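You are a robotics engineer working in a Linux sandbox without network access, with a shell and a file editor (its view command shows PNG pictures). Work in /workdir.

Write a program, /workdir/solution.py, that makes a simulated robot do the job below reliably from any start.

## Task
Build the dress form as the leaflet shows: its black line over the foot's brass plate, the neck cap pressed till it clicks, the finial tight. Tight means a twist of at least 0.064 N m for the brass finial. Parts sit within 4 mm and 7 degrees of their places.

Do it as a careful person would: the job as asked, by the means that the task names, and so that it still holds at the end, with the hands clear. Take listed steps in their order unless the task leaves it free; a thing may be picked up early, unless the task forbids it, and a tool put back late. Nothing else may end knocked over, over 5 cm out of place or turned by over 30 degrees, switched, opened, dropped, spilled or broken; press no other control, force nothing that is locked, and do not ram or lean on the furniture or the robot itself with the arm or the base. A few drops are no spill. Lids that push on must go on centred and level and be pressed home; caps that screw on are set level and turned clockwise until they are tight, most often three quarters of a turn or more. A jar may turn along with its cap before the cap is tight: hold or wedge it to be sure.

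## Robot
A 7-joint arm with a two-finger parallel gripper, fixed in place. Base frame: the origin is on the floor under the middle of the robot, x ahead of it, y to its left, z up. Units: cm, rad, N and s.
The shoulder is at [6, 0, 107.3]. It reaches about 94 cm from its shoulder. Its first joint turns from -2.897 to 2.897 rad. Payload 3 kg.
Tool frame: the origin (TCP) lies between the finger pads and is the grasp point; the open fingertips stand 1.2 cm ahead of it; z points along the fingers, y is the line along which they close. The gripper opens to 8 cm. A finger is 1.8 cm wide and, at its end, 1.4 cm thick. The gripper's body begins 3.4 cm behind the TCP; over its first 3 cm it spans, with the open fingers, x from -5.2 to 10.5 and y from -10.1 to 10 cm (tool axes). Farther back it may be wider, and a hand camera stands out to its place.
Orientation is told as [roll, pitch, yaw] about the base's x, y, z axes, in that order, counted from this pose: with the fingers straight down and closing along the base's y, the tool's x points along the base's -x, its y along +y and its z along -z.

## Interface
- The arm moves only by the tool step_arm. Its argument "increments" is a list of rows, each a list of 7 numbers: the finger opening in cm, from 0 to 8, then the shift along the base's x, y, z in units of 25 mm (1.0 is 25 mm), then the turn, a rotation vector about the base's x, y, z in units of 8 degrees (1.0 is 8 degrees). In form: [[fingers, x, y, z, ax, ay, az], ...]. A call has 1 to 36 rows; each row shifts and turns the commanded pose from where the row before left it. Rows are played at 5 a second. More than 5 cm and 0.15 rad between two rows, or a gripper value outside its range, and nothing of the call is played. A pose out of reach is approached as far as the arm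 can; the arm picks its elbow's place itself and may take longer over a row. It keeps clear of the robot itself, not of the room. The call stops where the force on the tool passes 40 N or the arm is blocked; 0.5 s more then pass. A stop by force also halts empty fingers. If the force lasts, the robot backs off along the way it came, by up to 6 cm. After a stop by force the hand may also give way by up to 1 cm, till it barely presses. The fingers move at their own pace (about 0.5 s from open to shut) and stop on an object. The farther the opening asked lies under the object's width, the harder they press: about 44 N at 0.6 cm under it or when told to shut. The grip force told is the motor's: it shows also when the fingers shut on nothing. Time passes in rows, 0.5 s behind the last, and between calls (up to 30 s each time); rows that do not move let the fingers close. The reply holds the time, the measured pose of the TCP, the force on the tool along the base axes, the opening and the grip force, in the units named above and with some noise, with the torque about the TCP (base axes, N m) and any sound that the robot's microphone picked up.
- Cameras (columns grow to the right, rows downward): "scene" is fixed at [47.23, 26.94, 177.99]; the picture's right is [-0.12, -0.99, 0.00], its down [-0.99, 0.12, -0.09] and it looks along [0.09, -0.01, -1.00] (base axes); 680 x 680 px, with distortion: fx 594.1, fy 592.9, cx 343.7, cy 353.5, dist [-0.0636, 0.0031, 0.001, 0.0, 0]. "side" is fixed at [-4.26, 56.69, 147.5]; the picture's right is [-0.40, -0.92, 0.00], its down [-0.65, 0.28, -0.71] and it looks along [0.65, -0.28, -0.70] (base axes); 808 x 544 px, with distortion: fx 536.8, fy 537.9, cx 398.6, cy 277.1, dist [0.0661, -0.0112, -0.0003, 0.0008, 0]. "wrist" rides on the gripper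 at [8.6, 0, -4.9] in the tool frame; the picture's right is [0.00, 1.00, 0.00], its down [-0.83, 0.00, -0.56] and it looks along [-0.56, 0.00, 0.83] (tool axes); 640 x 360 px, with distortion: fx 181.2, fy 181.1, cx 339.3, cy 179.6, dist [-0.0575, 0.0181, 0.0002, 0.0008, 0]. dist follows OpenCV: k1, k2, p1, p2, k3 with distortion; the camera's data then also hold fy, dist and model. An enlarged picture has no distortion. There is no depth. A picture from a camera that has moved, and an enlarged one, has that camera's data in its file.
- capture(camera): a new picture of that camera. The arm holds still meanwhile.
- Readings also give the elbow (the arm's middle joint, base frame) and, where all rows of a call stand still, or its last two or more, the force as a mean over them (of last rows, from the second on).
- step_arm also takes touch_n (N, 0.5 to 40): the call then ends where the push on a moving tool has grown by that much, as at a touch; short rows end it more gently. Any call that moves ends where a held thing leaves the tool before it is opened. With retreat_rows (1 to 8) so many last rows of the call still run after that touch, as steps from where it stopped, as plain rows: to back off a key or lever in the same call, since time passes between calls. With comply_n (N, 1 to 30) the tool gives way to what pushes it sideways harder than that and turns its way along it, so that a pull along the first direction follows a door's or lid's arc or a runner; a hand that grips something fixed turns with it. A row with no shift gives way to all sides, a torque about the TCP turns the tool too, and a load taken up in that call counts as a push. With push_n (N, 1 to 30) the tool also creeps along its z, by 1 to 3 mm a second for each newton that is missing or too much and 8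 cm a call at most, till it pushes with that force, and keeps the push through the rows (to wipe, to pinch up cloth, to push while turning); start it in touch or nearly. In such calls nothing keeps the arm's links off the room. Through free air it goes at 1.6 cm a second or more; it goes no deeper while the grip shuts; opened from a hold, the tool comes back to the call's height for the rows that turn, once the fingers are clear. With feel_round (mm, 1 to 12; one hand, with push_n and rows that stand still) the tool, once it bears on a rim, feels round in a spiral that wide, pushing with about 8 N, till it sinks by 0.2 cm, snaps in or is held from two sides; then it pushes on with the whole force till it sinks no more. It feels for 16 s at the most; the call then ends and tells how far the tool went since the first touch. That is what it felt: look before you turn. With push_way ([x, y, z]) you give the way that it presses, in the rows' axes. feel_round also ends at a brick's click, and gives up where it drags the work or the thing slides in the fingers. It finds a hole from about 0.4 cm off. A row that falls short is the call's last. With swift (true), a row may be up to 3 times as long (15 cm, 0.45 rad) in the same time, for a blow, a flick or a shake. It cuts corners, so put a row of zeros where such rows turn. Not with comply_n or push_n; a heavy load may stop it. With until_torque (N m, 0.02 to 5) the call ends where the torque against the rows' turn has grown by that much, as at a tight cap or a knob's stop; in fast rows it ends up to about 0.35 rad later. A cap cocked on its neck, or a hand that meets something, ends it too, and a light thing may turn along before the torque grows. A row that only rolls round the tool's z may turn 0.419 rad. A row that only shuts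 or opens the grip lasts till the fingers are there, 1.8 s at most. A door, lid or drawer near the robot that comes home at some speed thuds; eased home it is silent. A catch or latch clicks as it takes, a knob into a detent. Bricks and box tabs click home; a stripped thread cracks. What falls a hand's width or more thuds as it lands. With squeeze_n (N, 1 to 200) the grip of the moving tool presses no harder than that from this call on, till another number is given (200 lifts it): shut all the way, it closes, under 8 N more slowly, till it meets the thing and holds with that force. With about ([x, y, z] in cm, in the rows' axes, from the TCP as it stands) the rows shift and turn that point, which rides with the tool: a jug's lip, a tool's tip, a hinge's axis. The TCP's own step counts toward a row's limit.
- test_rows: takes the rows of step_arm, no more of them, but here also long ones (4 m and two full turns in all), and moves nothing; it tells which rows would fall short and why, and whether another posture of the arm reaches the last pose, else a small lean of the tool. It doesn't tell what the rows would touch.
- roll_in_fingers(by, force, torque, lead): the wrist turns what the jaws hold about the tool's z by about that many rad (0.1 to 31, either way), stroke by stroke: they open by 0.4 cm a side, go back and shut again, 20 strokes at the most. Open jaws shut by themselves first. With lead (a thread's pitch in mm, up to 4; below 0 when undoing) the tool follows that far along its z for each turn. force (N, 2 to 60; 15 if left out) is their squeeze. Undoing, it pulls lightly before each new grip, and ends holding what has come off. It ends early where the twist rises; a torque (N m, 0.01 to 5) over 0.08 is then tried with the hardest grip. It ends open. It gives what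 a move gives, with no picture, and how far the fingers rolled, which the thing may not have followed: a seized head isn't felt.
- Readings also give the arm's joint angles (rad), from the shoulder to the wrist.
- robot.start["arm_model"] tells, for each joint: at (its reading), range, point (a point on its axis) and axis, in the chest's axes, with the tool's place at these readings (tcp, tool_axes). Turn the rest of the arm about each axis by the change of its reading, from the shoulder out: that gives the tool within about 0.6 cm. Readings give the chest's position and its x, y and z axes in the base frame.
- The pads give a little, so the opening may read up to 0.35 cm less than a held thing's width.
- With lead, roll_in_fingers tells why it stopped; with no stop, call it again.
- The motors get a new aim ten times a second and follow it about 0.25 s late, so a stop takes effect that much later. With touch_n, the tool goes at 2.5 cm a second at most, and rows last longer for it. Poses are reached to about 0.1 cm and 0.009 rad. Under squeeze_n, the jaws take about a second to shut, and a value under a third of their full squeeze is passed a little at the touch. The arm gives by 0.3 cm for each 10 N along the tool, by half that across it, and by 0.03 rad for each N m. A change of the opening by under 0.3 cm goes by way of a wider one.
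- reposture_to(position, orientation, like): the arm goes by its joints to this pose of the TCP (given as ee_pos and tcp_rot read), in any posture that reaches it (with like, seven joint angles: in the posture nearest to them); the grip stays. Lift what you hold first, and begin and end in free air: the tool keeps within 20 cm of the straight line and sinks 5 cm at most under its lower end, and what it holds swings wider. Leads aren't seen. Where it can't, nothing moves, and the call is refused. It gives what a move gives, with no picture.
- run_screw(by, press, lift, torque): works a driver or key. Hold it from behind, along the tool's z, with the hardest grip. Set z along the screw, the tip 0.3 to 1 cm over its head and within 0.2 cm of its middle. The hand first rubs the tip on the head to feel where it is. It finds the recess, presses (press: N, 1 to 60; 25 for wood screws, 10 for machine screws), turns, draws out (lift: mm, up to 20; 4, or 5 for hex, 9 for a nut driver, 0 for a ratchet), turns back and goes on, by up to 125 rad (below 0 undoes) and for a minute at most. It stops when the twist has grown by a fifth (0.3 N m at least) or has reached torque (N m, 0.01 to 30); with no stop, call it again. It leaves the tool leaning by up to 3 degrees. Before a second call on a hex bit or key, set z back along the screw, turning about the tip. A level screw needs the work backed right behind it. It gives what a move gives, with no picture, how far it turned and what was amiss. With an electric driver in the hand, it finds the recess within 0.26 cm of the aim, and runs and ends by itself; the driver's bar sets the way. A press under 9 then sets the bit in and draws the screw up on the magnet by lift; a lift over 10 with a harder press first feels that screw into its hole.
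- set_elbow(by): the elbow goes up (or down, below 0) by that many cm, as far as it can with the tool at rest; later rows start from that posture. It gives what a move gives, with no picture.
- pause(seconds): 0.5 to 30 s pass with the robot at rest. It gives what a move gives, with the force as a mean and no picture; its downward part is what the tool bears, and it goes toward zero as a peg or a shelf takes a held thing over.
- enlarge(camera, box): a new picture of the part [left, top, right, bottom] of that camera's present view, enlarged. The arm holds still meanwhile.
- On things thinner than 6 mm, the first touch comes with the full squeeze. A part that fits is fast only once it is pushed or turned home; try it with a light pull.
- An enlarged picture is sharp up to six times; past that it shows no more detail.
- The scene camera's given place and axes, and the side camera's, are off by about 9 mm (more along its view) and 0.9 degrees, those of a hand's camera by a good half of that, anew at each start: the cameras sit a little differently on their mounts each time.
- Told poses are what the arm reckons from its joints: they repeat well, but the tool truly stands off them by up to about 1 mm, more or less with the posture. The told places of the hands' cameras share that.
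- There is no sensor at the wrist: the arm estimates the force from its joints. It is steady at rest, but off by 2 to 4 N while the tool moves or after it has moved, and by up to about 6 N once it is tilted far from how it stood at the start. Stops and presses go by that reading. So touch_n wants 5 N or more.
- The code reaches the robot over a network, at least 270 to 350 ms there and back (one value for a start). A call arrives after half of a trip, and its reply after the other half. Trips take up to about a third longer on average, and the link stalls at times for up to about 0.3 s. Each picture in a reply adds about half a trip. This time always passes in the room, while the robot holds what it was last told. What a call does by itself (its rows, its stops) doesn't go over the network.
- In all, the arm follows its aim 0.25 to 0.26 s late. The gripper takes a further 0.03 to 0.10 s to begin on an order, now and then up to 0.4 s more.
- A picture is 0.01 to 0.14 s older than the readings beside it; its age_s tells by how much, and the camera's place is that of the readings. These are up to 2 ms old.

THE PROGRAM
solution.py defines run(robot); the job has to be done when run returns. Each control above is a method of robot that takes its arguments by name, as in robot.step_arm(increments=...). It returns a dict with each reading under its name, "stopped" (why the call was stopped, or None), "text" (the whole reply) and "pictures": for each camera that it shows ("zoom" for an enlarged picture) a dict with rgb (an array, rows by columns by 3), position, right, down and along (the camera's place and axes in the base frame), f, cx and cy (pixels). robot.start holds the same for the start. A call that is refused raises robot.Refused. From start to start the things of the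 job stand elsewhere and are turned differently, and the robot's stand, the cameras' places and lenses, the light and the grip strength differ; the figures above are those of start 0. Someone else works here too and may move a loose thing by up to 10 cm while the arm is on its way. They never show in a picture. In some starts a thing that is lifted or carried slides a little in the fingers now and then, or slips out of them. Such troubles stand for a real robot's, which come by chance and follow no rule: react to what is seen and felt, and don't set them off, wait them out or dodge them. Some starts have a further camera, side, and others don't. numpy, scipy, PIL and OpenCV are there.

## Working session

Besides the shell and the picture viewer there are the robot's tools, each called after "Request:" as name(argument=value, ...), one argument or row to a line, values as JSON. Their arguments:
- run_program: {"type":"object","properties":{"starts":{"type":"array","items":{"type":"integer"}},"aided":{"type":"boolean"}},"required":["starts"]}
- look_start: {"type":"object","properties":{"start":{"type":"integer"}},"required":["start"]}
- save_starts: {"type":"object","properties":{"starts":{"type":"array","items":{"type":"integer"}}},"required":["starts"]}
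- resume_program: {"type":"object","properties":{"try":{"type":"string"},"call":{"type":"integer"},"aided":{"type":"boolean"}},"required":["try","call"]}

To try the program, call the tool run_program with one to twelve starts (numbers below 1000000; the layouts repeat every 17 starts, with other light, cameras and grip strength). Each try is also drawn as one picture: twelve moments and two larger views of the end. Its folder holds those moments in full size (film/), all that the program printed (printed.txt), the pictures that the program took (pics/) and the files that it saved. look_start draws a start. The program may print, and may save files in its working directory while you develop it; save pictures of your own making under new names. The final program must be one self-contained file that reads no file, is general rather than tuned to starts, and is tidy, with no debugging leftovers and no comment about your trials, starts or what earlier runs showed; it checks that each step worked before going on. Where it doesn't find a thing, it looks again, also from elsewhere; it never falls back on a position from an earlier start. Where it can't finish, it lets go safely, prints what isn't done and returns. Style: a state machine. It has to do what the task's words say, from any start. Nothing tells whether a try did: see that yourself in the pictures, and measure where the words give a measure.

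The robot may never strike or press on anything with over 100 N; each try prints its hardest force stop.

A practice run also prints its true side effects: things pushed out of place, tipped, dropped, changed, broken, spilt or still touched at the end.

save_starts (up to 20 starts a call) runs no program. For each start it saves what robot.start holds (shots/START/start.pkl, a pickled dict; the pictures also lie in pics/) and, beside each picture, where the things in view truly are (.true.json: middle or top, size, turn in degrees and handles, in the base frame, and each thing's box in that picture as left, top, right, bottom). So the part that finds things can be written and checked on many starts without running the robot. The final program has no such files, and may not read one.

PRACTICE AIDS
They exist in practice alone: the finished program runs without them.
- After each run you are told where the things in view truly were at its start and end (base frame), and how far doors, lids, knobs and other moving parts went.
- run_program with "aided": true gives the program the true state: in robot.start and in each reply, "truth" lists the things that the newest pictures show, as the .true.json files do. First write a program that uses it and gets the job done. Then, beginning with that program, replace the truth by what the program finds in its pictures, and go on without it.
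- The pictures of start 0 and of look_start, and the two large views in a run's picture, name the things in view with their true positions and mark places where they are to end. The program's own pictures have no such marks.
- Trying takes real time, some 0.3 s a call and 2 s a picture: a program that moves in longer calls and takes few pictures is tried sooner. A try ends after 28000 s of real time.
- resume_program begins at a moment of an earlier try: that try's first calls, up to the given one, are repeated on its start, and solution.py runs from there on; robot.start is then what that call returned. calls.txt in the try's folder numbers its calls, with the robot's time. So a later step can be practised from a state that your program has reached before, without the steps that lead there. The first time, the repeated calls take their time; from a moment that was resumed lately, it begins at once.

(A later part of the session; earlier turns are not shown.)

```bash
cd /workdir && cat src/f_plan.py src/g_hand.py src/z_dev.py ed.py rep.py
```

```text
# ---------------------------------------------------------------- the arm and the room

DOWN = np.diag([-1.0, 1.0, -1.0])
WRIST_MIDDLE = 45 * DEG
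OVER_PARTS, OVER_ALL = TABLE + 9, TABLE + 45
GRIPPER_BODY = [([-5.2, -10.1, -11], [3.2, 10.1, -3.4]), ([3.2, -3, -8.5], [10.5, 3, -3.4])]
FOREARM = [(0, 7.5, 8), (0, 1, 7.5), (7, 7, 7.5), (7, 1, 7), (14, 5.5, 7.5), (14, 0.5, 7), (21, 1.5, 8.5), (28, 0, 8), (35, 0, 8.5)]
WRIST = [(15, 8), (21, 7), (26, 7)]


def tool_rot(yaw, pitch=0.0):
    """Fingers down with the camera looking along yaw; a pitch over zero raises the camera's side."""
    return turn(yaw * EZ) @ turn(pitch * EY) @ DOWN


def yaw_and_lean(tool):
    """The tool's yaw, counted so that the wrist can turn between any two, and its lean as a turn vector."""
    middle = azimuth_of(tool[:3, 3]) + WRIST_MIDDLE
    yaw = middle + wrap(yaw_of(tool[:3, :3] @ DOWN) - middle)
    return yaw, turn_vector(tool[:3, :3] @ tool_rot(yaw).T)


def between(start, end, step=3.0):
    """Evenly spaced tool poses after start, up to end; long ways curve round the arm's root."""
    def spelt(tool):
        yaw, lean = yaw_and_lean(tool)
        return np.array([azimuth_of(tool[:3, 3]), flat_distance(tool[:3, 3], ARM_ROOT), tool[2, 3], yaw, *lean])

    first, last = spelt(start), spelt(end)
    change = last - first
    length = np.linalg.norm(change[:3] * [max(first[1], last[1]), 1, 1])
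    count = int(max(length / step, (abs(change[3]) + np.linalg.norm(change[4:])) / 0.14)) + 1
    return [pose(around_root(*row[:3]), turn(row[4:]) @ tool_rot(row[3])) for row in np.linspace(first, last, count + 1)[1:]]


def through(stops, step=3.0):
    return [tool for a, b in zip(stops, stops[1:]) if not np.allclose(a, b) for tool in between(a, b, step)]


def finger_blocks(opening, inset=0.0):
    half = opening / 2
    return [block for s in (-1, 1) for block in (([-0.9, s * half, -0.9], [0.9, s * (half + 1.4), 1.2]),
                                                 ([-1.1, s * (half + inset), -3.4], [1.1, s * (half + 2.6), -0.9]))]


def lowest(tool, blocks):
    """The height of each block's lowest corner."""
    blocks = np.array(blocks)
    return apply(tool, blocks.mean(axis=1))[:, 2] - np.abs(blocks[:, 1] - blocks[:, 0]) @ np.abs(tool[2, :3]) / 2


def distances_to(blocks, points):
    """For each block, how far the nearest of the points lies outside it."""
    blocks = np.array(blocks)
    outside = np.maximum(np.abs(points[:, None] - blocks.mean(axis=1)) - np.abs(blocks[:, 1] - blocks[:, 0]) / 2, 0)
    return np.sqrt((outside ** 2).sum(axis=2).min(axis=0, initial=99))


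def cleared(tool, load=None):
    """The pose raised till the hand and its load, a cloud in the tool's frame, pass over all loose parts."""
    low = lowest(tool, finger_blocks(8) + GRIPPER_BODY).min()
    low = low if load is None else min(low, apply(tool, load)[:, 2].min())
    return shifted(tool, max(OVER_PARTS - low, 0) * EZ)


def backed_off(tool, length=4.5):
    return tool @ pose((0, 0, -length))


def arrival(tool):
    """Over the place where a part is let go, and aside so that the camera sees that place past the part."""
    return shifted(tool, 7 * EZ + tool[:3, :3] @ (-5, 0, -7) * [1, 1, 0])


class Arm:
    """The joints that reach a tool pose, with the elbow up."""

    def __init__(self, start):
        model = start["arm_model"]
        chest = pose(start["chest position"], np.transpose(start["chest axes"]))
        self.home, (self.low, self.high) = np.array(model["at"]), np.transpose(model["range"])
        self.points, self.axes = apply(chest, model["point"]), unit(np.array(model["axis"])) @ chest[:3, :3].T
        self.tool = chest @ pose(model["tcp"], Rotation.from_matrix(np.transpose(model["tool_axes"])).as_matrix())

    def place(self, joints):
        """For rows of joint angles: points on the joints' axes, the axes, and the tool's places and orientations."""
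        rot, shift, points, axes = np.eye(3), np.zeros((len(joints), 3)), [], []
        for point, axis, angles in zip(self.points, self.axes, (joints - self.home).T):
            points.append(rot @ point + shift)
            axes.append(rot @ axis + 0 * shift)
            rot = rot @ Rotation.from_rotvec(angles[:, None] * axis).as_matrix()
            shift = points[-1] - rot @ point
        return np.stack(points, 1), np.stack(axes, 1), rot @ self.tool[:3, 3] + shift, rot @ self.tool[:3, :3]

    def solve(self, tools):
        """Joint angles for each pose, and how far they stay from their limits; below zero if out of reach."""
        tools = np.array(tools)
        joints = np.array([[azimuth_of(t[:3, 3]), 0.4, 0, 1.8, 0, 0.95, azimuth_of(t[:3, 3]) - yaw_and_lean(t)[0]] for t in tools])
        low, high = np.maximum(self.low, [-3, -2, -3, 0.55, -3, -1, -4]), self.high
        for _ in range(24):
            points, axes, place, rot = self.place(joints)
            error = np.hstack([(tools[:, :3, 3] - place) / 30, turn_vector(tools[:, :3, :3] @ rot.transpose(0, 2, 1))])
            slopes = np.concatenate([np.cross(axes, place[:, None] - points) / 30, axes], axis=2) * [[1], [1], [0.2], [1], [1], [1], [1]]
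            step = (slopes @ np.linalg.solve(slopes.transpose(0, 2, 1) @ slopes + 1e-3 * np.eye(6), error[..., None]))[..., 0]
            step[:, 2] *= 0.2
            joints = np.clip(joints + step / np.maximum(np.abs(step).max(axis=1, keepdims=True) / 0.4, 1), low, high)
        spare = np.minimum(joints - low, high - joints).min(axis=1)
        return joints, np.where(np.linalg.norm(error, axis=1) < 0.004, spare, -1.0)

    def balls(self, joints):
        """Centres of balls that hold the forearm, which bulges to the left, and the wrist; and their radii."""
        points, axes, place, rot = self.place(joints)
        forearm = [points[:, 4] - back * axes[:, 4] + left * axes[:, 5] for back, left, _ in FOREARM]
        wrist = [place - back * rot[:, :, 2] for back, _ in WRIST]
        return np.stack(forearm + wrist, 1), np.array([ball[-1] for ball in FOREARM + WRIST])


class Room:
    """What the arm must keep clear of: the things, the table, and the walls that may stand not far beyond them.

    Gaps are told as shares of the gap that each piece of the robot likes to keep: 1 is ample, 0 is a touch.
    """
    BEYOND = 20

    def __init__(self, arm, places):
        self.arm = arm
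        ring = [around_root(azimuth, 32, 0) for azimuth in np.arange(24) * np.pi / 12]
        clouds = {thing: apply(frame, thing.shape.cloud) for thing, frame in places.items()}
        self.points = np.concatenate([ring, *clouds.values()])
        self.tree = cKDTree(self.points)
        self.walls = ConvexHull(np.concatenate([ring] + [c for t, c in clouds.items() if t not in BOARDS])[:, :2]).equations

    def gaps(self, tools, opening, load=None):
        """The narrowest gap at each tool pose, the joints there, and how far they stay from their limits."""
        joints, spare = self.arm.solve(tools)
        centres, radii = self.arm.balls(joints)
        free = np.minimum(self.tree.query(centres)[0], centres[..., 2] - TABLE)
        to_walls = self.BEYOND - (centres[..., :2] @ self.walls[:, :2].T + self.walls[:, 2]).max(axis=-1)
        result = ((np.minimum(free, to_walls + 3) - radii).min(axis=1) / 3).clip(max=1)
        blocks, liked = np.array(finger_blocks(opening) + GRIPPER_BODY), np.array([0.4, 0.8, 0.4, 0.8, 2.0, 2.0])
        for i in np.flatnonzero((spare >= 0) & (result > 0)):
            tool = tools[i]
            near = apply(inverse(tool), self.points[np.abs(self.points - tool[:3, 3]).max(axis=1) < 18])
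            result[i] = min(result[i], (np.minimum(distances_to(blocks, near), 3 * (lowest(tool, blocks) - TABLE)) / liked).min())
            if load is not None:
                result[i] = min(result[i], (self.tree.query(apply(tool, load), distance_upper_bound=3)[0].min() - 0.4) / 1.6)
        return np.where(spare >= 0, result, -1.0), joints, spare

    def route(self, start, goal, opening, load=None):
        """The stops of the shortest of some simple ways between two tool poses that keeps clear; or None."""
        def raised(tool, height, inward):
            inward = min(inward, max(flat_distance(tool[:3, 3], ARM_ROOT) - 33, 0))
            return shifted(tool, max(height - tool[2, 3], 0) * EZ - inward * heading(azimuth_of(tool[:3, 3])))

        ways = [[start, goal]]
        for height, inward in itertools.product((max(start[2, 3], goal[2, 3]), 94, 101, 108, 116, 124), (0, 8, 20, 32)):
            first, last = raised(start, height, inward), raised(goal, height, inward)
            ways += [[start, first, goal], [start, last, goal], [start, first, last, goal],
                     [start, raised(start, height, 0), first, last, raised(goal, height, 0), goal]]
        ways.sort(key=lambda way: sum(np.linalg.norm(a[:3, 3] - b[:3, 3]) + 2 for a, b in zip(way, way[1:])))
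        ends = self.gaps([start, goal], opening, load)[0].clip(-1, 1)
        fallback = 0.4, None
        for way in ways:
            tools = [start] + through(way)
            places = np.array([tool[:3, 3] for tool in tools])
            needed = np.minimum(*(gap + np.linalg.norm(places - end[:3, 3], axis=1) / 8 for gap, end in zip(ends, (start, goal))))
            gaps, joints, spare = self.gaps(tools, opening, load)
            smooth = np.abs(np.diff(joints[spare >= 0], axis=0)).max(initial=0) < 0.6
            share = 1 + (gaps - needed.clip(max=1)).min() if smooth else 0
            if share > 0.9:
                return way
            fallback = max(fallback, (share, way), key=lambda item: item[0])
        return fallback[1]

    def strain(self, tools, opening, steps):
        """A cost for working at each of these tool poses and at the steps from it; infinite if that cannot be done."""
        gaps, _, spare = self.gaps([step for tool in tools for step in (tool, *steps(tool))], opening)
        gaps, spare = gaps.reshape(len(tools), -1).min(axis=1), spare.reshape(len(tools), -1).min(axis=1)
        cost = 4 * (1 - gaps) ** 2 + 20 * np.maximum(0.25 - spare, 0) ** 2
        return np.where((gaps > 0.1) & (spare > 0.12), cost, np.inf)

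    def viewpoints(self, middle, distance, load):
        """Clear tool poses from which the camera sees a spot about this far ahead, past a load; with its lines of sight."""
        rots = [tool_rot(yaw * DEG, pitch * DEG) for yaw in range(0, 360, 15) for pitch in (12, 0, -15, -30)]
        aside = 0 if load is None else 6
        tools = [pose(middle - rot @ (aside, 0, distance + more), rot) for rot in rots for more in (0, 5)]
        tools = [tool for tool in tools if np.allclose(cleared(tool, load), tool)]
        if not tools:
            return []
        gaps, _, spare = self.gaps(tools, 8, load)
        eyes = np.array([apply(tool, (8.6, 0, -4.9)) for tool in tools])
        sights = middle + np.linspace(0.3, 0.9, 9)[:, None, None] * (eyes - middle)
        usable = (gaps > 0.9) & (spare > 0.1) & (self.tree.query(sights)[0].min(axis=0) > 1.5)
        return [(tool, unit(middle - eye)) for tool, eye, good in zip(tools, eyes, usable) if good]


class Grip:
    """A tool pose in a part's frame, the part's width between the pads there, and a cost."""

    def __init__(self, tool, width, cost):
        self.tool, self.width, self.cost = tool, width, cost
        self.opening = min(width + 2.2, 8.0)


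def grips_of(part, frame):
    """Ways to grip the part as it stands or lies, from above or aslant."""
    ground = apply(frame, part.shape.cloud)[:, 2].min()
    for hold in HOLDS[part]:
        for yaw, pitch in itertools.product(range(0, 360, 15 if len(hold.widths) == 1 else 90), range(-hold.swing, hold.swing + 1, 12)):
            across_x, slant = len(hold.widths) > 1 and yaw % 180 != 0, min(abs(pitch), 90) * DEG
            width = hold.widths[0 if across_x else -1]
            tool = frame @ pose((0, 0, hold.floor + 0.13 + 1.2 * np.cos(slant) + 0.9 * np.sin(slant)), tool_rot(yaw * DEG, pitch * DEG))
            rise = max(ground + 0.12 - lowest(tool, finger_blocks(width)[::2]).min(), 0) if is_down(frame) else 0
            tool = shifted(tool, rise * EZ)
            if (tool[2, 2] < -0.3 and rise < 0.9 and lowest(tool, GRIPPER_BODY).min() > min(ground, TABLE + BOARD_TOP) + 0.2
                    and distances_to(GRIPPER_BODY, apply(inverse(tool) @ frame, part.shape.cloud)).min() > 0.3):
                cost = hold.cost + abs(pitch) / 25 + 0.3 * (pitch != 0) + 0.3 * across_x + np.arccos(-tool[2, 2]) + rise
                cost += 0.4 * abs(np.sin(yaw * DEG)) * (part is SHOULDER) + 4 * abs(tool[2, 1]) * is_down(frame)
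                yield Grip(inverse(frame) @ tool, width, cost)


def set_downs(part, grip, spots):
    """Poses in which to let the part go on these spots: upright, or leaning where the grip is too slant for that."""
    pitch = np.arctan2(grip.tool[2, 0], -grip.tool[2, 2])
    goals = []
    for lean in np.arange(0, abs(pitch) + 15 * DEG if abs(pitch) > 20 * DEG else 1e-3, 12 * DEG):
        rot = turn(-np.sign(pitch) * lean * grip.tool[:3, 1])
        low = lowest(part.resting(rot, (0, 0), 0) @ grip.tool, finger_blocks(grip.opening) + GRIPPER_BODY).min()
        if lean == 0 or part is not POST or lean > 80 * DEG:
            goals += [part.resting(turn(yaw * DEG * EZ) @ rot, spot, spot[2] + max(0.1 - low, 0))
                      for spot in spots for yaw in range(0, 360, 30) if low > (-0.3 if lean else 0)]
    return goals


def best_release(room, grip, goals):
    """The cheapest of these poses for a part in this grip, with its cost.

    A part that has to be let go leaning should lean little; if it will lie, its top should point to the robot.
    """
    if not goals:
        return np.inf, None
    tools = [goal @ grip.tool for goal in goals]
    costs = room.strain(tools, grip.opening, lambda tool: (backed_off(tool), arrival(tool), cleared(arrival(tool))))
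    for i, (goal, tool) in enumerate(zip(goals, tools)):
        azimuth = azimuth_of(tool[:3, 3])
        costs[i] += 0.1 * abs(yaw_and_lean(tool)[0] - azimuth) + tilt_of(goal) / (8 * DEG) + is_down(goal) * (2 + goal[:3, 2] @ heading(azimuth))
    return costs.min(), goals[costs.argmin()]


def best_grip(room, part, frame, goals_for, failed=()):
    """The cheapest grip that takes the part from its pose to one of the goals for that grip: the cost and the grip, if any.

    Tool poses like those that have failed cost more.
    """
    grips, best = list(grips_of(part, frame)), (np.inf, None)
    for grip in grips:
        grip.cost += 2 * sum(angle_between(frame @ grip.tool, tool) < 0.3 for tool in failed)
    for grip in sorted(grips, key=lambda grip: grip.cost):
        if grip.cost >= best[0]:
            break
        load = apply(inverse(grip.tool), part.shape.cloud)
        cost = grip.cost + room.strain([frame @ grip.tool], grip.opening,
                                       lambda tool: (backed_off(tool), cleared(backed_off(tool)), cleared(tool, load)))[0]
        if cost < best[0]:
< truncated lines 266-273 >
...p did not work out."""


class Hand:
    """The gripper on its arm, with the wrist camera."""

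    def __init__(self, robot):
        self.robot, self.arm, self.asked, self.clicked = robot, Arm(robot.start), 8.0, False
        self.note(robot.start)
        self.lens = robot.capture(camera="wrist")["pictures"]["wrist"]
        self.mount = self.told_mount = inverse(self.tool) @ told_camera(self.lens)

    def note(self, reply):
        """Takes in a reply's readings and tells why its call was stopped, if it was."""
        self.tool = pose(reply["ee_pos"], Rotation.from_euler("xyz", reply["tcp_rot"]).as_matrix() @ DOWN)
        self.opening, self.joints = reply["opening"], np.array(reply["joint angles"])
        self.listen(reply)
        return reply["stopped"]

    def listen(self, reply):
        self.clicked |= any(sound in str(reply.get("heard")) for sound in ("snap", "click"))

    def play(self, tools, rest=0, **options):
        """Goes through the poses, then rests for some rows. Tells why it was stopped, if it was."""
        steps = [np.r_[(b - a)[:3, 3] / 2.5, turn_vector(b[:3, :3] @ a[:3, :3].T) / (8 * DEG)]
                 for a, b in zip([self.tool] + tools, tools)] + [np.zeros(6)] * rest
        rows = [[float(np.clip(self.asked, 0, 8)), *step.tolist()] for step in steps]
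        for first in range(0, len(rows), 36):
            stopped = self.note(self.robot.step_arm(increments=rows[first:first + 36], **options))
            if stopped:
                return stopped
        return None

    def go(self, tools):
        """Goes through the poses, and makes up for what it then lacks of the last."""
        for _ in range(3):
            stopped = self.play(tools, rest=1)
            if stopped:
                raise Setback(f"the arm was stopped: {stopped}")
            if not tools or (np.linalg.norm((self.tool - tools[-1])[:3, 3]) < 0.5 and angle_between(self.tool, tools[-1]) < 0.04):
                return
            tools = between(self.tool, tools[-1], 1.5)
        raise Setback("the arm fell short")

    def move(self, stops, step=3.0):
        self.go(through([self.tool] + stops, step))

    def cruise(self, stops):
        """Goes a long way through free air in legs; after each, an elbow that has strayed is set upright again."""
        tools = through([self.tool] + stops)
        for first in range(0, len(tools), 15):
            self.go(tools[first:first + 15])
            upright_joints = self.arm.solve([self.tool])[0][0]
            if np.abs(self.joints - upright_joints).max() > 0.25:
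                angles = Rotation.from_matrix(self.tool[:3, :3] @ DOWN).as_euler("xyz")
                with contextlib.suppress(self.robot.Refused):
                    if self.note(self.robot.reposture_to(position=self.tool[:3, 3].tolist(), orientation=angles.tolist(),
                                                         like=upright_joints.tolist())):
                        raise Setback("the arm was stopped while it set its elbow")

    def close_in(self, goal, way=EZ):
        """Comes to a pose from one side in shrinking steps, each of which corrects the one before."""
        for length in (1.2, 0.5, 0.2, 0):
            self.move([shifted(goal, length * way)], 1.5)

    def creep(self, goal, way=EZ, step=0.12):
        """Goes slowly along a straight line that ends at the goal. Tells whether it touched something before."""
        lengths = np.arange(0, (self.tool - goal)[:3, 3] @ way - step / 2, step)[::-1]
        return bool(self.play([shifted(goal, length * way) for length in lengths], touch_n=6))

    def open(self, width):
        self.asked = width
        self.play([], rest=3)

    def shut(self, force):
        self.asked = 0.0
        self.play([], rest=6, squeeze_n=force)

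    def press(self, force, **options):
        self.play([], rest=10, push_n=force, push_way=[0, 0, -1], **options)

    def screw(self, angle, torque):
        """Rolls what is between the fingers clockwise. Tells whether the twist rose to the torque."""
        stopped = self.note(self.robot.roll_in_fingers(by=angle, force=15, torque=torque, lead=1.0))
        self.asked = self.opening
        return "torque" in str(stopped)

    def enlarge(self, box):
        reply = self.robot.enlarge(camera="wrist", box=[int(side) for side in box])
        self.listen(reply)
        picture = reply["pictures"]["zoom"]
        return picture, told_camera(picture) @ inverse(self.told_mount)

    def look(self, points, margin):
        """An enlarged view of these points and a margin round them."""
        local = apply(inverse(self.tool @ self.mount), points)
        depth = np.maximum(local[:, 2:], 3)
        square = ((local[:, :2] / depth) ** 2).sum(axis=1, keepdims=True).clip(max=3)
        (k1, k2), f, size = self.lens["dist"][:2], self.lens["f"], np.array(self.lens["rgb"].shape[1::-1])
        pixels = [self.lens["cx"], self.lens["cy"]] + f * local[:, :2] / depth * (1 + k1 * square + k2 * square ** 2)
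        low, high = (np.clip(end, 0, size) for end in (pixels.min(axis=0), pixels.max(axis=0)))
        half = np.maximum((high - low) / 2 + f * margin / depth.mean(), size / 12)
        picture, tool = self.enlarge([*np.maximum((low + high) / 2 - half, 0), *np.minimum((low + high) / 2 + half, size)])
        view = View(picture, tool @ self.mount, tool)
        view.covers.append((Shape([Block(*block) for block in finger_blocks(self.opening, 0.9)]), tool))
        return view


class Map:
    """Where things are: as measured closely, or as the scene camera saw them, set right by those seen both ways."""

    def __init__(self):
        self.seen, self.measured, self.pairs = {}, {}, {}

    def __contains__(self, thing):
        return thing in self.measured or thing in self.seen

    def __getitem__(self, thing):
        return self.measured[thing] if thing in self.measured else shifted(self.seen[thing], self.error(self.seen[thing]))

    def places(self, *without):
        return {thing: self[thing] for thing in {**self.seen, **self.measured} if thing not in without}

    def error(self, frame):
        """What the scene camera is off by at this pose, by the shift, turn and scale that fit the pairs best."""
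        if not self.pairs:
            return np.zeros(3)
        seen, measured = np.transpose(list(self.pairs.values()))
        spread, errors = seen - seen.mean(), measured - seen
        slope = spread.conj() @ errors / (spread.conj() @ spread + 400)
        error = errors.mean() + slope * (complex(*frame[:2, 3]) - seen.mean())
        return np.array([error.real, error.imag, 0])

    def as_seen(self, frame):
        return shifted(frame, -self.error(frame))

    def measure(self, thing, frame):
        if thing in self.seen and (not self.pairs or flat_distance(self[thing][:3, 3], frame[:3, 3]) < 1.5):
            self.pairs[thing] = [complex(*apply(place, thing.shape.middle)[:2]) for place in (self.seen[thing], frame)]
        else:
            self.seen.pop(thing, None)
        self.measured[thing] = frame

    def forget(self, thing):
        self.seen.pop(thing, None)
        self.measured.pop(thing, None)


# ================================================================ DEV ONLY
import pickle as _pk, time as _tm, base64 as _b64, os as _os
np.set_printoptions(precision=2, suppress=True, linewidth=200)
_NAMES={'dress form foot':FOOT,'pin cushion':CUSHION,'turned post':POST,'oval plate':PLATE,'hip section':HIP,'waist section':WAIST,'bust section':BUST,'shoulder section':SHOULDER,'neck cap':CAP,'brass finial':FINIAL}
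_ALL=[FOOT,*PARTS,HOLDER,LEAFLET,*BOARDS,POST_IN_HOLDER]
_D=dict(calls=0,truth={},clock=0,log=[],views=[],states={})
_RESUME=None; _LIMIT=4000
#RESUME
def _log(*a):
    _D['log'].append(' '.join(str(x) for x in a))
class _Robot:
    def __init__(s,r): s.r=r; s.start=r.start; s.Refused=r.Refused
    def __getattr__(s,n):
        def f(**kw):
            rep=getattr(s.r,n)(**kw); _D['calls']+=1; _D['clock']=rep.get('clock',_D['clock']); _D['reply']=rep
            for t in rep.get('truth') or []:
                if t['name'] in _NAMES: _D['truth'][_NAMES[t['name']]]=t
            opts={k:v for k,v in kw.items() if k not in('increments','box','camera','push_way','position','orientation','like')}
            if n!='enlarge' and n!='capture' and (opts or rep.get('stopped') or rep.get('heard') or 'leant' in rep['text']):
                extra=[l for l in rep['text'].split('\n') if not l.startswith(('clock','ee_pos','tcp_rot','contact','wrist_t','opening','gripper','joint','elbow','chest','mean','truth','hardest','joints'))]
                _log('     #%d'%_D['calls'],n,opts,rep['ee_pos'],'F',rep['contact_force'],'open',rep['opening'],' | '.join(extra)[:300])
            if 'joint angles' in rep: _D['q']=rep['joint angles']; _D.setdefault('qs',[]).append((_D['calls'],rep['ee_pos'],rep['tcp_rot'],rep['joint angles'],rep['elbow'],rep['text']))
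            return rep
        return f
def _err(thing,frame):
    t=_D['truth'].get(thing)
    if t is None: return ''
    c=apply(frame,(thing.shape.low+thing.shape.high)/2)
    y=wrap(thing.turns*(yaw_of(frame)-t['yaw']*DEG))/max(thing.turns,1)/DEG
    return 'err %s yaw %.1f tilt %.1f/%s'%(c-t['centre'],y,tilt_of(frame)/DEG,t['tilt'])
def _keep(tag,thing,frame,view):
    ok,jpg=cv2.imencode('.jpg',view.rgb[:,:,::-1],[1,93])
    _D['views'].append(dict(tag=tag,call=_D['calls'],thing=_ALL.index(thing),frame=frame,jpg=jpg,f=view.f,centre=view.centre,camera=view.camera,tool=view.tool,
        covers=[([i for i,t in enumerate(_ALL) if t.shape is sh] or [(b.low,b.high) for b in sh.solids],fr) for sh,fr in view.covers],truth=_D['truth'].get(thing)))
_recognise=recognise
def recognise(thing,rough,views,reach):
    t=_tm.process_time(); s,f=_recognise(thing,rough,views,reach)
    _log('   recognise',thing.name,'%.2f'%s,support(thing.shape,f,views),'moved',(f-rough)[:3,3],_err(thing,f),'cpu %.1f'%(_tm.process_time()-t)); _keep('rec',thing,f,views[0]); return s,f
_rightway=rightway
def rightway(thing,frame,views):
    f,m=_rightway(thing,frame,views); _log('   rightway %.2f'%m,_err(thing,f)); return f,m
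_in_hand=in_hand
def in_hand(thing,expected,view):
    s,h=_in_hand(thing,expected,view); d=h@inverse(expected)
    _log('   in_hand %.2f'%s,'shift',apply(h,thing.shape.middle)-apply(expected,thing.shape.middle),'turn',turn_vector(d[:3,:3])/DEG,_err(thing,view.tool@h)); _keep('hand',thing,view.tool@h,view); return s,h
_calibrate=calibrate
def calibrate(shape,frame,views,told,mount):
    f,m=_calibrate(shape,frame,views,told,mount); e=inverse(told)@m
    _log('   calib',e[:3,3],turn_vector(e[:3,:3])/DEG,support(shape,f,views),_err(FOOT,f)); _keep('cal',FOOT,f,views[-1]); return f,m
_fit=fit
def fit(shape,frame,views,slack,error,pivot=None):
    f=_fit(shape,frame,views,slack,error,pivot)
    import sys
    who=sys._getframe(1).f_code.co_name
    if who in('grasp','seat','turned_in_form'):
        thing=[t for t in _ALL if t.shape is shape][0]
        _log('   fit',who,thing.name,support(shape,f,views),'moved',(f-frame)[:3,3],'%.1f'%(wrap(yaw_of(f)-yaw_of(frame))/DEG),_err(thing,f))
        for v in views: _keep(who,thing,f,v)
    return f
_creep=Hand.creep
def _c(self,goal,way=EZ,step=0.12):
    a=(self.tool-goal)[:3,3]; r=_creep(self,goal,way,step); _log('   creep from',a,'to',(self.tool-goal)[:3,3],'turn',turn_vector(self.tool[:3,:3]@goal[:3,:3].T)/DEG); return r
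Hand.creep=_c
_locate=Overview.locate
def _l(self,things):
    r=_locate(self,things)
    for t in things: _log('   located',t.name,*(() if t not in r else (r[t][:3,3],'tilt %.0f'%(tilt_of(r[t])/DEG),_err(POST if t is POST_IN_HOLDER else t,r[t]))))
    cv2.imwrite('overview_%d.jpg'%_D['calls'],self.view.rgb[:,:,::-1])
    return r
Overview.locate=_l
class _P(_pk.Pickler):
    def persistent_id(s,o): return _ALL.index(o) if isinstance(o,Thing) else o.name if isinstance(o,State) else None
class _U(_pk.Unpickler):
    def persistent_load(s,i): return State[i] if isinstance(i,str) else _ALL[i]
def _dump(b,state):
    import io; f=io.BytesIO()
    d={k:v for k,v in vars(b).items() if k not in('robot','hand','arm','map','grip')}
    _P(f).dump((state.name,d,{k:v for k,v in vars(b.hand).items() if k not in('robot','lens','arm')},vars(b.hand.arm),vars(b.map),b.grip and vars(b.grip))); return f.getvalue()
def run(robot):
    import io,traceback,builtins
    robot=_Robot(robot); global print
    def print(*a): builtins.print(*a); _log('PRINT',*a)
    if _RESUME:
        name,d,h,a,m,g=_U(io.BytesIO(_b64.b64decode(_RESUME[1]))).load()
        b=Builder.__new__(Builder); vars(b).update(d); b.robot=robot; b.hand=Hand(robot); vars(b.hand).update(h); vars(b.hand.arm).update(a); b.map=Map(); vars(b.map).update(m)
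        b.grip=g and Grip(g['tool'],g['width'],g['cost']); state=State[name]; _D['calls']=_RESUME[0]+1
    else: b,state=Builder(robot),State.START
    t0=_tm.time()
    try:
        while state is not State.END and _D['calls']<_LIMIT:
            try: _D['states'][_D['calls']]=_dump(b,state)
            except Exception as e: _log('dump failed',e)
            q=np.array(_D.get('q',[0]*7)); dq=q-b.hand.arm.solve([b.hand.tool])[0][0]
            _log('== #%d t=%.0f real %.0f'%(_D['calls'],_D['clock'],_tm.time()-t0),state.name,b.part.name,'staging' if b.staging else '','j3 %.2f dq %.2f'%(q[2],np.abs(dq).max()),
                 'grip pitch %.0f cost %.1f'%(np.arctan2(b.grip.tool[2,0],-b.grip.tool[2,2])/DEG,b.grip.cost) if state is State.GRASP else 'lean %.0f'%(tilt_of(b.goal)/DEG) if state is State.PUT_ASIDE else '')
            state=b.step(state)
    except Exception: print(traceback.format_exc())
    if _D['truth'] and FOOT in _D['truth']:
        F=_D['truth'][FOOT]
        _log('TRUE yaws',[(t.name[:4],round(wrap(t.turns*(v['yaw']-F['yaw'])*DEG)/t.turns/DEG)) for t,v in _D['truth'].items() if t.turns])
    open('log.txt','w').write('\n'.join(_D['log'])); _pk.dump((_D['views'],_D['states'],_D.get('qs')),open('dev.pkl','wb'))
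    print('real %.0f s, clock %.0f, calls %d'%(_tm.time()-t0,_D['clock'],_D['calls']))
def sub(path, old, new):
    path='/workdir/src/'+path; s=open(path).read()
    assert s.count(old)==1, (s.count(old),path,old)
    open(path,'w').write(s.replace(old,new))
def block(path, start, end, new):
    path='/workdir/src/'+path; s=open(path).read()
    a=s.index(start); b=s.index(end,a) if end else len(s)
    open(path,'w').write(s[:a]+new+s[b:])
from solution import *
import solution as S, pickle, io, types
def restore(run,call):
    V,st,qs=_load(run)
    name,d,h,a,m,g=S._U(io.BytesIO(st[call])).load()
    b=Builder.__new__(Builder); vars(b).update(d); b.hand=Hand.__new__(Hand); vars(b.hand).update(h); b.hand.arm=Arm.__new__(Arm); vars(b.hand.arm).update(a); b.map=Map(); vars(b.map).update(m)
    b.grip=g and Grip(g['tool'],g['width'],g['cost']); return b,name,qs
import functools
@functools.lru_cache(2)
def _load(run): return pickle.load(open('runs/%s/dev.pkl'%run,'rb'))
```

```bash
cd /workdir && tail -n 12 src/f_plan.py; head -n 8 src/g_hand.py; cat t19.py; ls runs | tail -30; nproc
```

```text
    for grip in grips:
        grip.cost += 2 * sum(angle_between(frame @ grip.tool, tool) < 0.3 for tool in failed)
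    for grip in sorted(grips, key=lambda grip: grip.cost):
        if grip.cost >= best[0]:
            break
        load = apply(inverse(grip.tool), part.shape.cloud)
        cost = grip.cost + room.strain([frame @ grip.tool], grip.opening,
                                       lambda tool: (backed_off(tool), cleared(backed_off(tool)), cleared(tool, load)))[0]
        if cost < best[0]:
            best = min(best, (cost + best_release(room, grip, goals_for(grip))[0], grip), key=lambda item: item[0])
    return best


# ---------------------------------------------------------------- the hand

class Setback(Exception):
    """A step did not work out."""


class Hand:
from rep import *
import glob,sys
rows=[]
for d in sorted(glob.glob('runs/%s_start*'%sys.argv[1])):
    run=d.split('/')[1]; V,st,qs=pickle.load(open(d+'/dev.pkl','rb')); calls=sorted(st); cache={}
    prev=None
    for c,p,rot,q,el,t in qs:
        k=max([x for x in calls if x<c],default=calls[0])
        if k not in cache: b,name,_=(lambda r:r)(restore(run,k)) ; pl={t:f for t,f in b.map.places(*BOARDS).items() if t in b.built or t is LEAFLET}; cache={k:(b,name,cKDTree(np.concatenate([apply(f,t.shape.cloud) for t,f in pl.items()])) if pl else None)}
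        b,name,tree=cache[k]
        tool=pose(p,Rotation.from_euler('xyz',rot).as_matrix()@DOWN); q=np.array(q); ideal=b.hand.arm.solve([tool])[0][0]
        cen,r=b.hand.arm.balls(np.array([q,ideal])); g=(tree.query(cen)[0]-r).min(1) if tree else [99,99]
        if prev is not None:
            path=b.hand.arm.solve([prev[0]]+between(prev[0],tool))[0]
            rows.append((run,c,name,np.abs(q-ideal).max(),q[2],path[:,5].min(),np.abs(np.diff(path[:,4])).sum(),g[0],g[1],flat_distance(p,ARM_ROOT),q[1]))
        prev=(tool,q)
pickle.dump(rows,open('t19.pkl','wb'))
for r in rows:
    if abs(r[4])>0.55 or r[7]<1.5: print(r[0][4:],r[1],r[2],'dq %.2f j3 %.2f minj6 %.2f j5travel %.2f gap %.1f ideal %.1f r %.0f j2 %.2f'%r[3:])
A=np.array([r[3:] for r in rows]); print(len(A),'min j6 percentiles',np.percentile(A[:,2],[0.5,1,2,5,10]))
013_start7
014_start7
015_start7
016_start119
016_start120
016_start121
016_start122
017_start119
017_start120
018_start121
018_start122
018_start123
018_start125
018_start127
018_start132
018_start134
018_start135
019_start134
020_start136
020_start137
020_start139
020_start141
020_start143
020_start144
020_start145
020_start146
020_start147
020_start148
020_start150
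020_start152
2
```

```bash
cd /workdir && grep -v "^   fit\|^   in_hand\|rightway" runs/020_start145*/log.txt 2>/dev/null | cut -c1-220 | sed -n 1,140p || ls runs
```

```text
== #1 t=0 real 0 START foot  j3 0.00 dq 2.54 
== #2 t=2 real 1 SEEK foot  j3 -0.03 dq 0.04 
   located foot [50.37 26.4  74.49] tilt 1 err [-0.44 -0.31  0.47] yaw 1.2 tilt 0.7/0
   located pin cushion [53.11 50.73 74.59] tilt 3 err [ 0.07 -0.2  -0.19] yaw 0.0 tilt 3.4/0
   located post in its holder [43.11 45.22 74.74] tilt 0 err [-0.08 -0.06 -0.18] yaw -1.1 tilt 0.3/0
   located oval plate [33.83 51.04 74.92] tilt 1 err [-0.08 -0.08  0.17] yaw -0.3 tilt 1.1/0
   located hip section [87.   11.65 74.78] tilt 0 err [-0.33 -0.67 -0.06] yaw -0.6 tilt 0.5/0
   located waist section [29.68 64.31 74.76] tilt 10 err [0.06 0.05 0.07] yaw 0.9 tilt 10.4/10
   located bust section [65.62 21.36 74.82] tilt 1 err [-0.27 -0.48 -0.01] yaw -0.9 tilt 0.7/0
   located shoulder section [18.74 50.41 74.78] tilt 0 err [-0.14  0.19 -0.03] yaw 0.2 tilt 0.3/0
   located neck cap [64.39 -2.04 74.55] tilt 30 err [-0.48 -0.48 -0.15] yaw 0.0 tilt 30.2/32
   located finial [76.04 -3.93 74.36] tilt 1 err [-0.31 -0.74 -0.55] yaw 0.0 tilt 1.3/0
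== #13 t=7 real 126 SEEK foot  j3 -0.00 dq 0.00 
== #23 t=43 real 156 SEEK foot  j3 0.35 dq 0.35 
PRINT foot, seek: the arm fell short
== #28 t=60 real 169 RECOVER foot  j3 -0.49 dq 0.68 
== #30 t=63 real 171 CHOOSE foot  j3 -0.52 dq 0.78 
== #30 t=63 real 172 CALIBRATE foot  j3 -0.52 dq 0.78 
   recognise foot 0.89 [0.89] moved [ 0.04 -0.24 -0.43] err [-0.39 -0.53  0.04] yaw 0.7 tilt 0.5/0 cpu 0.4
   calib [-0.11  0.11  0.12] [-0.12  0.34  0.18] [0.88 0.81] err [-0.25 -0.17 -0.02] yaw 0.3 tilt 0.0/0
   calib [-0.12  0.08  0.32] [-0.28  0.44  0.24] [0.83 0.75 0.68] err [-0.16 -0.01 -0.03] yaw -6.3 tilt 0.0/0
   calib [-0.19 -0.02  0.34] [-0.41  0.48  0.23] [0.84 0.76 0.71 0.71] err [-0.1  -0.01 -0.07] yaw -2.3 tilt 0.1/0
   calib [-0.22 -0.03  0.36] [-0.44  0.53  0.21] [0.82 0.74 0.71 0.69 0.77] err [-0.09  0.01 -0.08] yaw -3.3 tilt 0.1/0
   calib [-0.23 -0.02  0.34] [-0.43  0.55  0.2 ] [0.86 0.76 0.76 0.75 0.79 0.84] err [-0.09  0.01 -0.08] yaw -0.3 tilt 0.1/0
   calib [-0.24 -0.    0.34] [-0.4   0.56  0.25] [0.87 0.75 0.76 0.75 0.8  0.85 0.76] err [-0.1   0.02 -0.08] yaw 0.1 tilt 0.1/0
== #50 t=108 real 227 CHOOSE foot  j3 -0.24 dq 0.23 
== #50 t=108 real 227 INSPECT finial staging j3 -0.24 dq 0.23 
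   recognise finial 0.86 [0.86] moved [0.05 0.47 0.36] err [ 0.06  0.05 -0.19] yaw 0.0 tilt 0.9/0 cpu 0.1
   recognise finial 0.85 [0.89 0.81] moved [-0.05 -0.02  0.05] err [ 0.    0.05 -0.14] yaw 0.0 tilt 0.7/0 cpu 0.3
== #56 t=125 real 245 PLAN finial staging j3 0.03 dq 0.02 
== #56 t=125 real 257 GRASP finial staging j3 0.03 dq 0.02 grip pitch -0 cost 0.0
     #61 step_arm {'touch_n': 6} [76.37, -3.17, 76.44] F [-2.0, 1.4, -0.3] open 4.4 
   creep from [0.07 0.06 3.03] to [-0.02 -0.   -0.02] turn [ 0.37 -0.08  0.16]
     #62 step_arm {'squeeze_n': 40} [76.35, -3.16, 76.4] F [-1.7, 0.1, -0.3] open 2.19 
== #63 t=142 real 274 CARRY finial staging j3 -0.14 dq 0.15 
== #67 t=149 real 285 PUT_ASIDE finial staging j3 -0.01 dq 0.01 lean 0
     #70 step_arm {'touch_n': 6} [72.79, 7.55, 76.43] F [-1.1, -0.8, 1.1] open 2.19 stopped in row 12: the force on the tool changed by as much as was asked; the commanded pose now lies on the row's line, as far along as
   creep from [-0.02 -0.05  2.23] to [ 0.05 -0.02  1.14] turn [ 0.06 -0.25  0.  ]
== #72 t=159 real 301 CHOOSE finial staging j3 -0.01 dq 0.01 
== #72 t=159 real 301 INSPECT pin cushion  j3 -0.01 dq 0.01 
   recognise pin cushion 0.84 [0.84] moved [-0.5  -0.03  0.22] err [-0.15  0.06  0.02] yaw 0.0 tilt 2.0/0 cpu 0.2
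   recognise pin cushion 0.83 [0.86 0.8 ] moved [ 0.14 -0.03 -0.08] err [-0.04  0.04 -0.05] yaw 0.0 tilt 0.2/0 cpu 0.2
== #78 t=172 real 315 PLAN pin cushion  j3 0.01 dq 0.00 
== #78 t=172 real 317 GRASP pin cushion  j3 0.01 dq 0.00 grip pitch 24 cost 1.7
PRINT pin cushion, grasp: it is no longer where it was measured
== #81 t=180 real 326 RECOVER pin cushion  j3 -0.11 dq 0.12 
== #83 t=184 real 328 CHOOSE pin cushion  j3 -0.12 dq 0.13 
== #83 t=184 real 328 INSPECT pin cushion  j3 -0.12 dq 0.13 
   recognise pin cushion 0.21 [0.21] moved [ 0.47 -0.55 -0.6 ] err [ 7.54 -4.78 -0.67] yaw 0.0 tilt 10.8/0 cpu 0.3
   recognise pin cushion 0.14 [0.16 0.12] moved [0.07 4.36 0.13] err [7.12 0.09 0.06] yaw 0.0 tilt 13.4/0 cpu 0.5
PRINT pin cushion, inspect: it is not where it was thought to be
== #89 t=194 real 342 RECOVER pin cushion  j3 0.01 dq 0.02 
== #91 t=198 real 344 CHOOSE pin cushion  j3 0.02 dq 0.02 
== #91 t=198 real 344 SEEK pin cushion  j3 0.02 dq 0.02 
   located pin cushion [46.03 54.96 74.58] tilt 2 err [ 0.12 -0.07 -0.21] yaw 0.0 tilt 1.9/0
== #104 t=212 real 383 SEEK pin cushion  j3 -0.18 dq 0.25 
== #115 t=239 real 408 SEEK pin cushion  j3 0.02 dq 0.02 
PRINT pin cushion, seek: the arm fell short
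== #120 t=255 real 419 RECOVER pin cushion  j3 -0.56 dq 0.78 
== #122 t=258 real 421 CHOOSE pin cushion  j3 -0.53 dq 0.79 
== #122 t=258 real 421 INSPECT pin cushion  j3 -0.53 dq 0.79 
   recognise pin cushion 0.88 [0.88] moved [-0.16 -0.12  0.2 ] err [-0.02  0.01 -0.01] yaw 0.0 tilt 0.2/0 cpu 0.1
   recognise pin cushion 0.89 [0.9  0.87] moved [-0.02  0.03 -0.03] err [-0.04  0.04 -0.04] yaw 0.0 tilt 0.2/0 cpu 0.3
== #129 t=275 real 439 PLAN pin cushion  j3 0.04 dq 0.04 
== #129 t=275 real 442 GRASP pin cushion  j3 0.04 dq 0.04 grip pitch 0 cost 0.0
     #136 step_arm {'touch_n': 6} [45.74, 54.99, 76.1] F [-1.7, -0.4, 0.7] open 7.99 
   creep from [ 0.08 -0.07  3.  ] to [-0.08 -0.01 -0.01] turn [-0.12  0.13  0.05]
     #137 step_arm {'squeeze_n': 12} [45.75, 54.99, 76.13] F [-1.5, -0.2, 0.6] open 5.48 
== #138 t=298 real 464 CARRY pin cushion  j3 -0.20 dq 0.23 
== #141 t=305 real 476 SEAT pin cushion  j3 0.01 dq 0.01 
     #149 step_arm {'touch_n': 6} [50.65, 26.76, 77.69] F [-1.7, -2.5, 0.7] open 5.48 stopped in row 8: the force on the tool changed by as much as was asked; the commanded pose now lies on the row's line, as far along a
   creep from [ 0.02 -0.01  1.2 ] to [-0.    0.02  0.44] turn [-0.05  0.12  0.05]
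== #151 t=319 real 496 INSPECT pin cushion  j3 0.02 dq 0.02 
   recognise pin cushion 0.83 [0.83] moved [-0.11  0.01  0.15] err [-0.16 -0.04  0.03] yaw 0.0 tilt 2.3/0 cpu 0.1
   recognise pin cushion 0.82 [0.85 0.79] moved [ 0.13  0.07 -0.12] err [-0.05  0.01 -0.09] yaw 0.0 tilt 0.7/0 cpu 0.3
== #156 t=328 real 508 CHOOSE pin cushion  j3 0.04 dq 0.03 
== #156 t=328 real 508 INSPECT post  j3 0.04 dq 0.03 
   recognise post 0.75 [0.75] moved [-0.08  0.02  0.06] err [-0.09  0.08 -0.11] yaw 0.1 tilt 0.2/0 cpu 0.3
   recognise post 0.76 [0.8  0.73] moved [ 0.   -0.03  0.04] err [-0.11  0.07 -0.07] yaw -0.4 tilt 0.1/0 cpu 0.5
== #161 t=337 real 520 PLAN post  j3 0.04 dq 0.03 
== #161 t=337 real 520 GRASP post  j3 0.04 dq 0.03 grip pitch 0 cost 0.0
     #168 step_arm {'touch_n': 6} [43.03, 45.41, 83.91] F [-0.3, -2.7, 0.9] open 2.97 
   creep from [0.04 0.   3.01] to [-0.03  0.04 -0.07] turn [ 0.09 -0.11 -0.05]
     #169 step_arm {'squeeze_n': 40} [43.03, 45.41, 84.02] F [-0.7, -1.9, 4.4] open 0.84 
== #170 t=360 real 542 CARRY post  j3 -0.02 dq 0.02 
== #173 t=366 real 551 SEAT post  j3 0.13 dq 0.13 
     #181 step_arm {'touch_n': 6} [50.7, 26.67, 83.92] F [-1.2, -1.8, -0.1] open 0.84 stopped in row 34: the force on the tool changed by as much as was asked; the commanded pose now lies on the row's line, as far along 
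   creep from [0.01 0.04 4.34] to [ 0.04 -0.05  0.44] turn [-0.17 -0.03 -0.06]
== #183 t=385 real 579 INSPECT post  j3 0.12 dq 0.13 
   recognise post 0.69 [0.69] moved [-0.14 -0.11  0.03] err [-0.1  -0.06 -0.11] yaw -2.7 tilt 1.3/0 cpu 3.1
   recognise post 0.72 [0.76 0.69] moved [0.13 0.14 0.03] err [-0.05  0.   -0.08] yaw -0.2 tilt 0.2/0 cpu 0.5
== #188 t=396 real 594 CHOOSE post  j3 0.10 dq 0.09 
== #188 t=396 real 594 INSPECT oval plate  j3 0.10 dq 0.09 
   recognise oval plate 0.87 [0.87] moved [-0.05  0.04 -0.22] err [-0.1   0.01 -0.06] yaw -0.4 tilt 0.1/0 cpu 0.1
   recognise oval plate 0.87 [0.9  0.84] moved [ 0.03 -0.03  0.04] err [-0.08 -0.01 -0.02] yaw 0.0 tilt 0.2/0 cpu 0.3
== #193 t=406 real 607 PLAN oval plate  j3 0.18 dq 0.18 
== #193 t=406 real 607 GRASP oval plate  j3 0.18 dq 0.18 grip pitch -0 cost 0.0
     #198 step_arm {'touch_n': 6} [33.86, 51.09, 77.11] F [0.3, 0.3, -0.2] open 3.75 
   creep from [-0.03  0.05  3.01] to [ 0.04 -0.    0.08] turn [-0.22  0.26 -0.07]
     #199 step_arm {'squeeze_n': 40} [33.85, 51.09, 77.11] F [-0.1, 0.6, 0.1] open 1.57 
== #200 t=421 real 624 CARRY oval plate  j3 -0.10 dq 0.11 
== #203 t=427 real 638 SEAT oval plate  j3 0.01 dq 0.01 
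     #211 step_arm {'touch_n': 6} [50.74, 26.76, 84.86] F [0.5, -1.6, 1.0] open 1.57 stopped in row 20: the force on the tool changed by as much as was asked; the commanded pose now lies on the row's line, as far along a
   creep from [0.03 0.04 2.46] to [ 0.02 -0.01  0.38] turn [ 0.01 -0.2   0.21]
== #213 t=443 real 669 INSPECT oval plate  j3 0.00 dq 0.00 
   recognise oval plate 0.83 [0.83] moved [-0.03  0.05  0.05] err [-0.07  0.08 -0.09] yaw 0.5 tilt 0.5/0 cpu 0.2
   recognise oval plate 0.84 [0.87 0.81] moved [-0.02 -0.02  0.03] err [-0.08  0.07 -0.05] yaw 0.5 tilt 0.6/0 cpu 0.4
== #217 t=449 real 679 CHOOSE oval plate  j3 0.06 dq 0.05 
== #217 t=449 real 679 INSPECT hip section  j3 0.06 dq 0.05 
   recognise hip section 0.85 [0.85] moved [ 0.24  0.02 -0.07] err [ 0.02  0.11 -0.13] yaw 0.5 tilt 0.1/0 cpu 0.2
   recognise hip section 0.82 [0.82 0.82] moved [ 0.01 -0.    0.03] err [ 0.02  0.11 -0.11] yaw -0.2 tilt 0.1/0 cpu 0.3
== #222 t=461 real 691 PLAN hip section  j3 -0.01 dq 0.01 
== #222 t=461 real 691 GRASP hip section  j3 -0.01 dq 0.01 grip pitch -12 cost 1.3
     #226 step_arm {'touch_n': 6} [87.34, 12.57, 81.1] F [-0.7, -2.8, 1.0] open 4.51 
   creep from [-0.63 -0.12  2.93] to [-0.04  0.1   0.09] turn [ 0.14 -0.01 -0.19]
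     #227 step_arm {'squeeze_n': 40} [87.34, 12.55, 81.12] F [-1.1, -3.4, 1.1] open 2.35 
== #228 t=473 real 705 CARRY hip section  j3 0.19 dq 0.22 
== #231 t=479 real 716 SEAT hip section  j3 0.09 dq 0.10 
     #239 step_arm {'touch_n': 6} [50.83, 26.83, 89.78] F [-0.4, -0.8, 0.9] open 2.35 stopped in row 23: the force on the tool changed by as much as was asked; the commanded pose now lies on the row's line, as far along 
   creep from [ 0.02 -0.01  2.79] to [0.05 0.03 0.43] turn [0.02 0.3  0.18]
== #241 t=496 real 745 INSPECT hip section  j3 0.12 dq 0.13 
   recognise hip section 0.73 [0.73] moved [-0.   -0.02 -0.  ] err [ 0.03 -0.03 -0.16] yaw -0.3 tilt 0.1/0 cpu 0.3
   recognise hip section 0.72 [0.76 0.69] moved [-0.06  0.02  0.04] err [-0.02 -0.   -0.12] yaw -0.4 tilt 0.2/0 cpu 0.4
== #245 t=502 real 755 CHOOSE hip section  j3 -0.01 dq 0.02 
== #245 t=502 real 755 INSPECT waist section  j3 -0.01 dq 0.02 
   recognise waist section 0.82 [0.82] moved [-0.02  0.05 -0.18] err [-0.09  0.03 -0.11] yaw 1.1 tilt 10.2/10 cpu 0.3
   recognise waist section 0.78 [0.77 0.8 ] moved [-0.01 -0.01  0.03] err [-0.11  0.04 -0.08] yaw 0.7 tilt 10.5/10 cpu 0.3
== #251 t=515 real 769 PLAN waist section  j3 0.06 dq 0.05 
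== #251 t=515 real 769 GRASP waist section  j3 0.06 dq 0.05 grip pitch -12 cost 0.9
     #255 step_arm {'touch_n': 6} [28.88, 65.18, 80.64] F [0.2, 0.7, 1.6] open 3.78 
   creep from [-0.16 -0.26  2.95] to [0.09 0.04 0.03] turn [ 0.01 -0.28 -0.3 ]
     #256 step_arm {'squeeze_n': 40} [28.88, 65.18, 80.64] F [-0.9, -0.1, 1.2] open 1.54 
== #257 t=528 real 783 CARRY waist section  j3 -0.17 dq 0.17 
== #261 t=536 real 799 SEAT waist section  j3 -0.08 dq 0.08 
     #269 step_arm {'touch_n': 6} [50.78, 26.94, 94.31] F [-1.0, -2.3, 0.5] open 1.54 stopped in row 22: the force on the tool changed by as much as was asked; the commanded pose now lies on the row's line, as far along 
   creep from [0.   0.06 2.79] to [-0.02 -0.05  0.49] turn [-0.07  0.16  0.06]
== #271 t=552 real 828 INSPECT waist section  j3 -0.08 dq 0.09 
   recognise waist section 0.60 [0.6] moved [ 0.13 -0.01 -0.09] err [ 0.08 -0.   -0.24] yaw 1.6 tilt 0.8/0 cpu 0.3
   recognise waist section 0.61 [0.66 0.56] moved [-0.18 -0.02  0.11] err [-0.06  0.01 -0.13] yaw -0.6 tilt 0.2/0 cpu 0.5
   recognise waist section 0.62 [0.78 0.62 0.45] moved [0.   0.02 0.01] err [-0.06  0.04 -0.12] yaw 0.4 tilt 0.4/0 cpu 0.7
```

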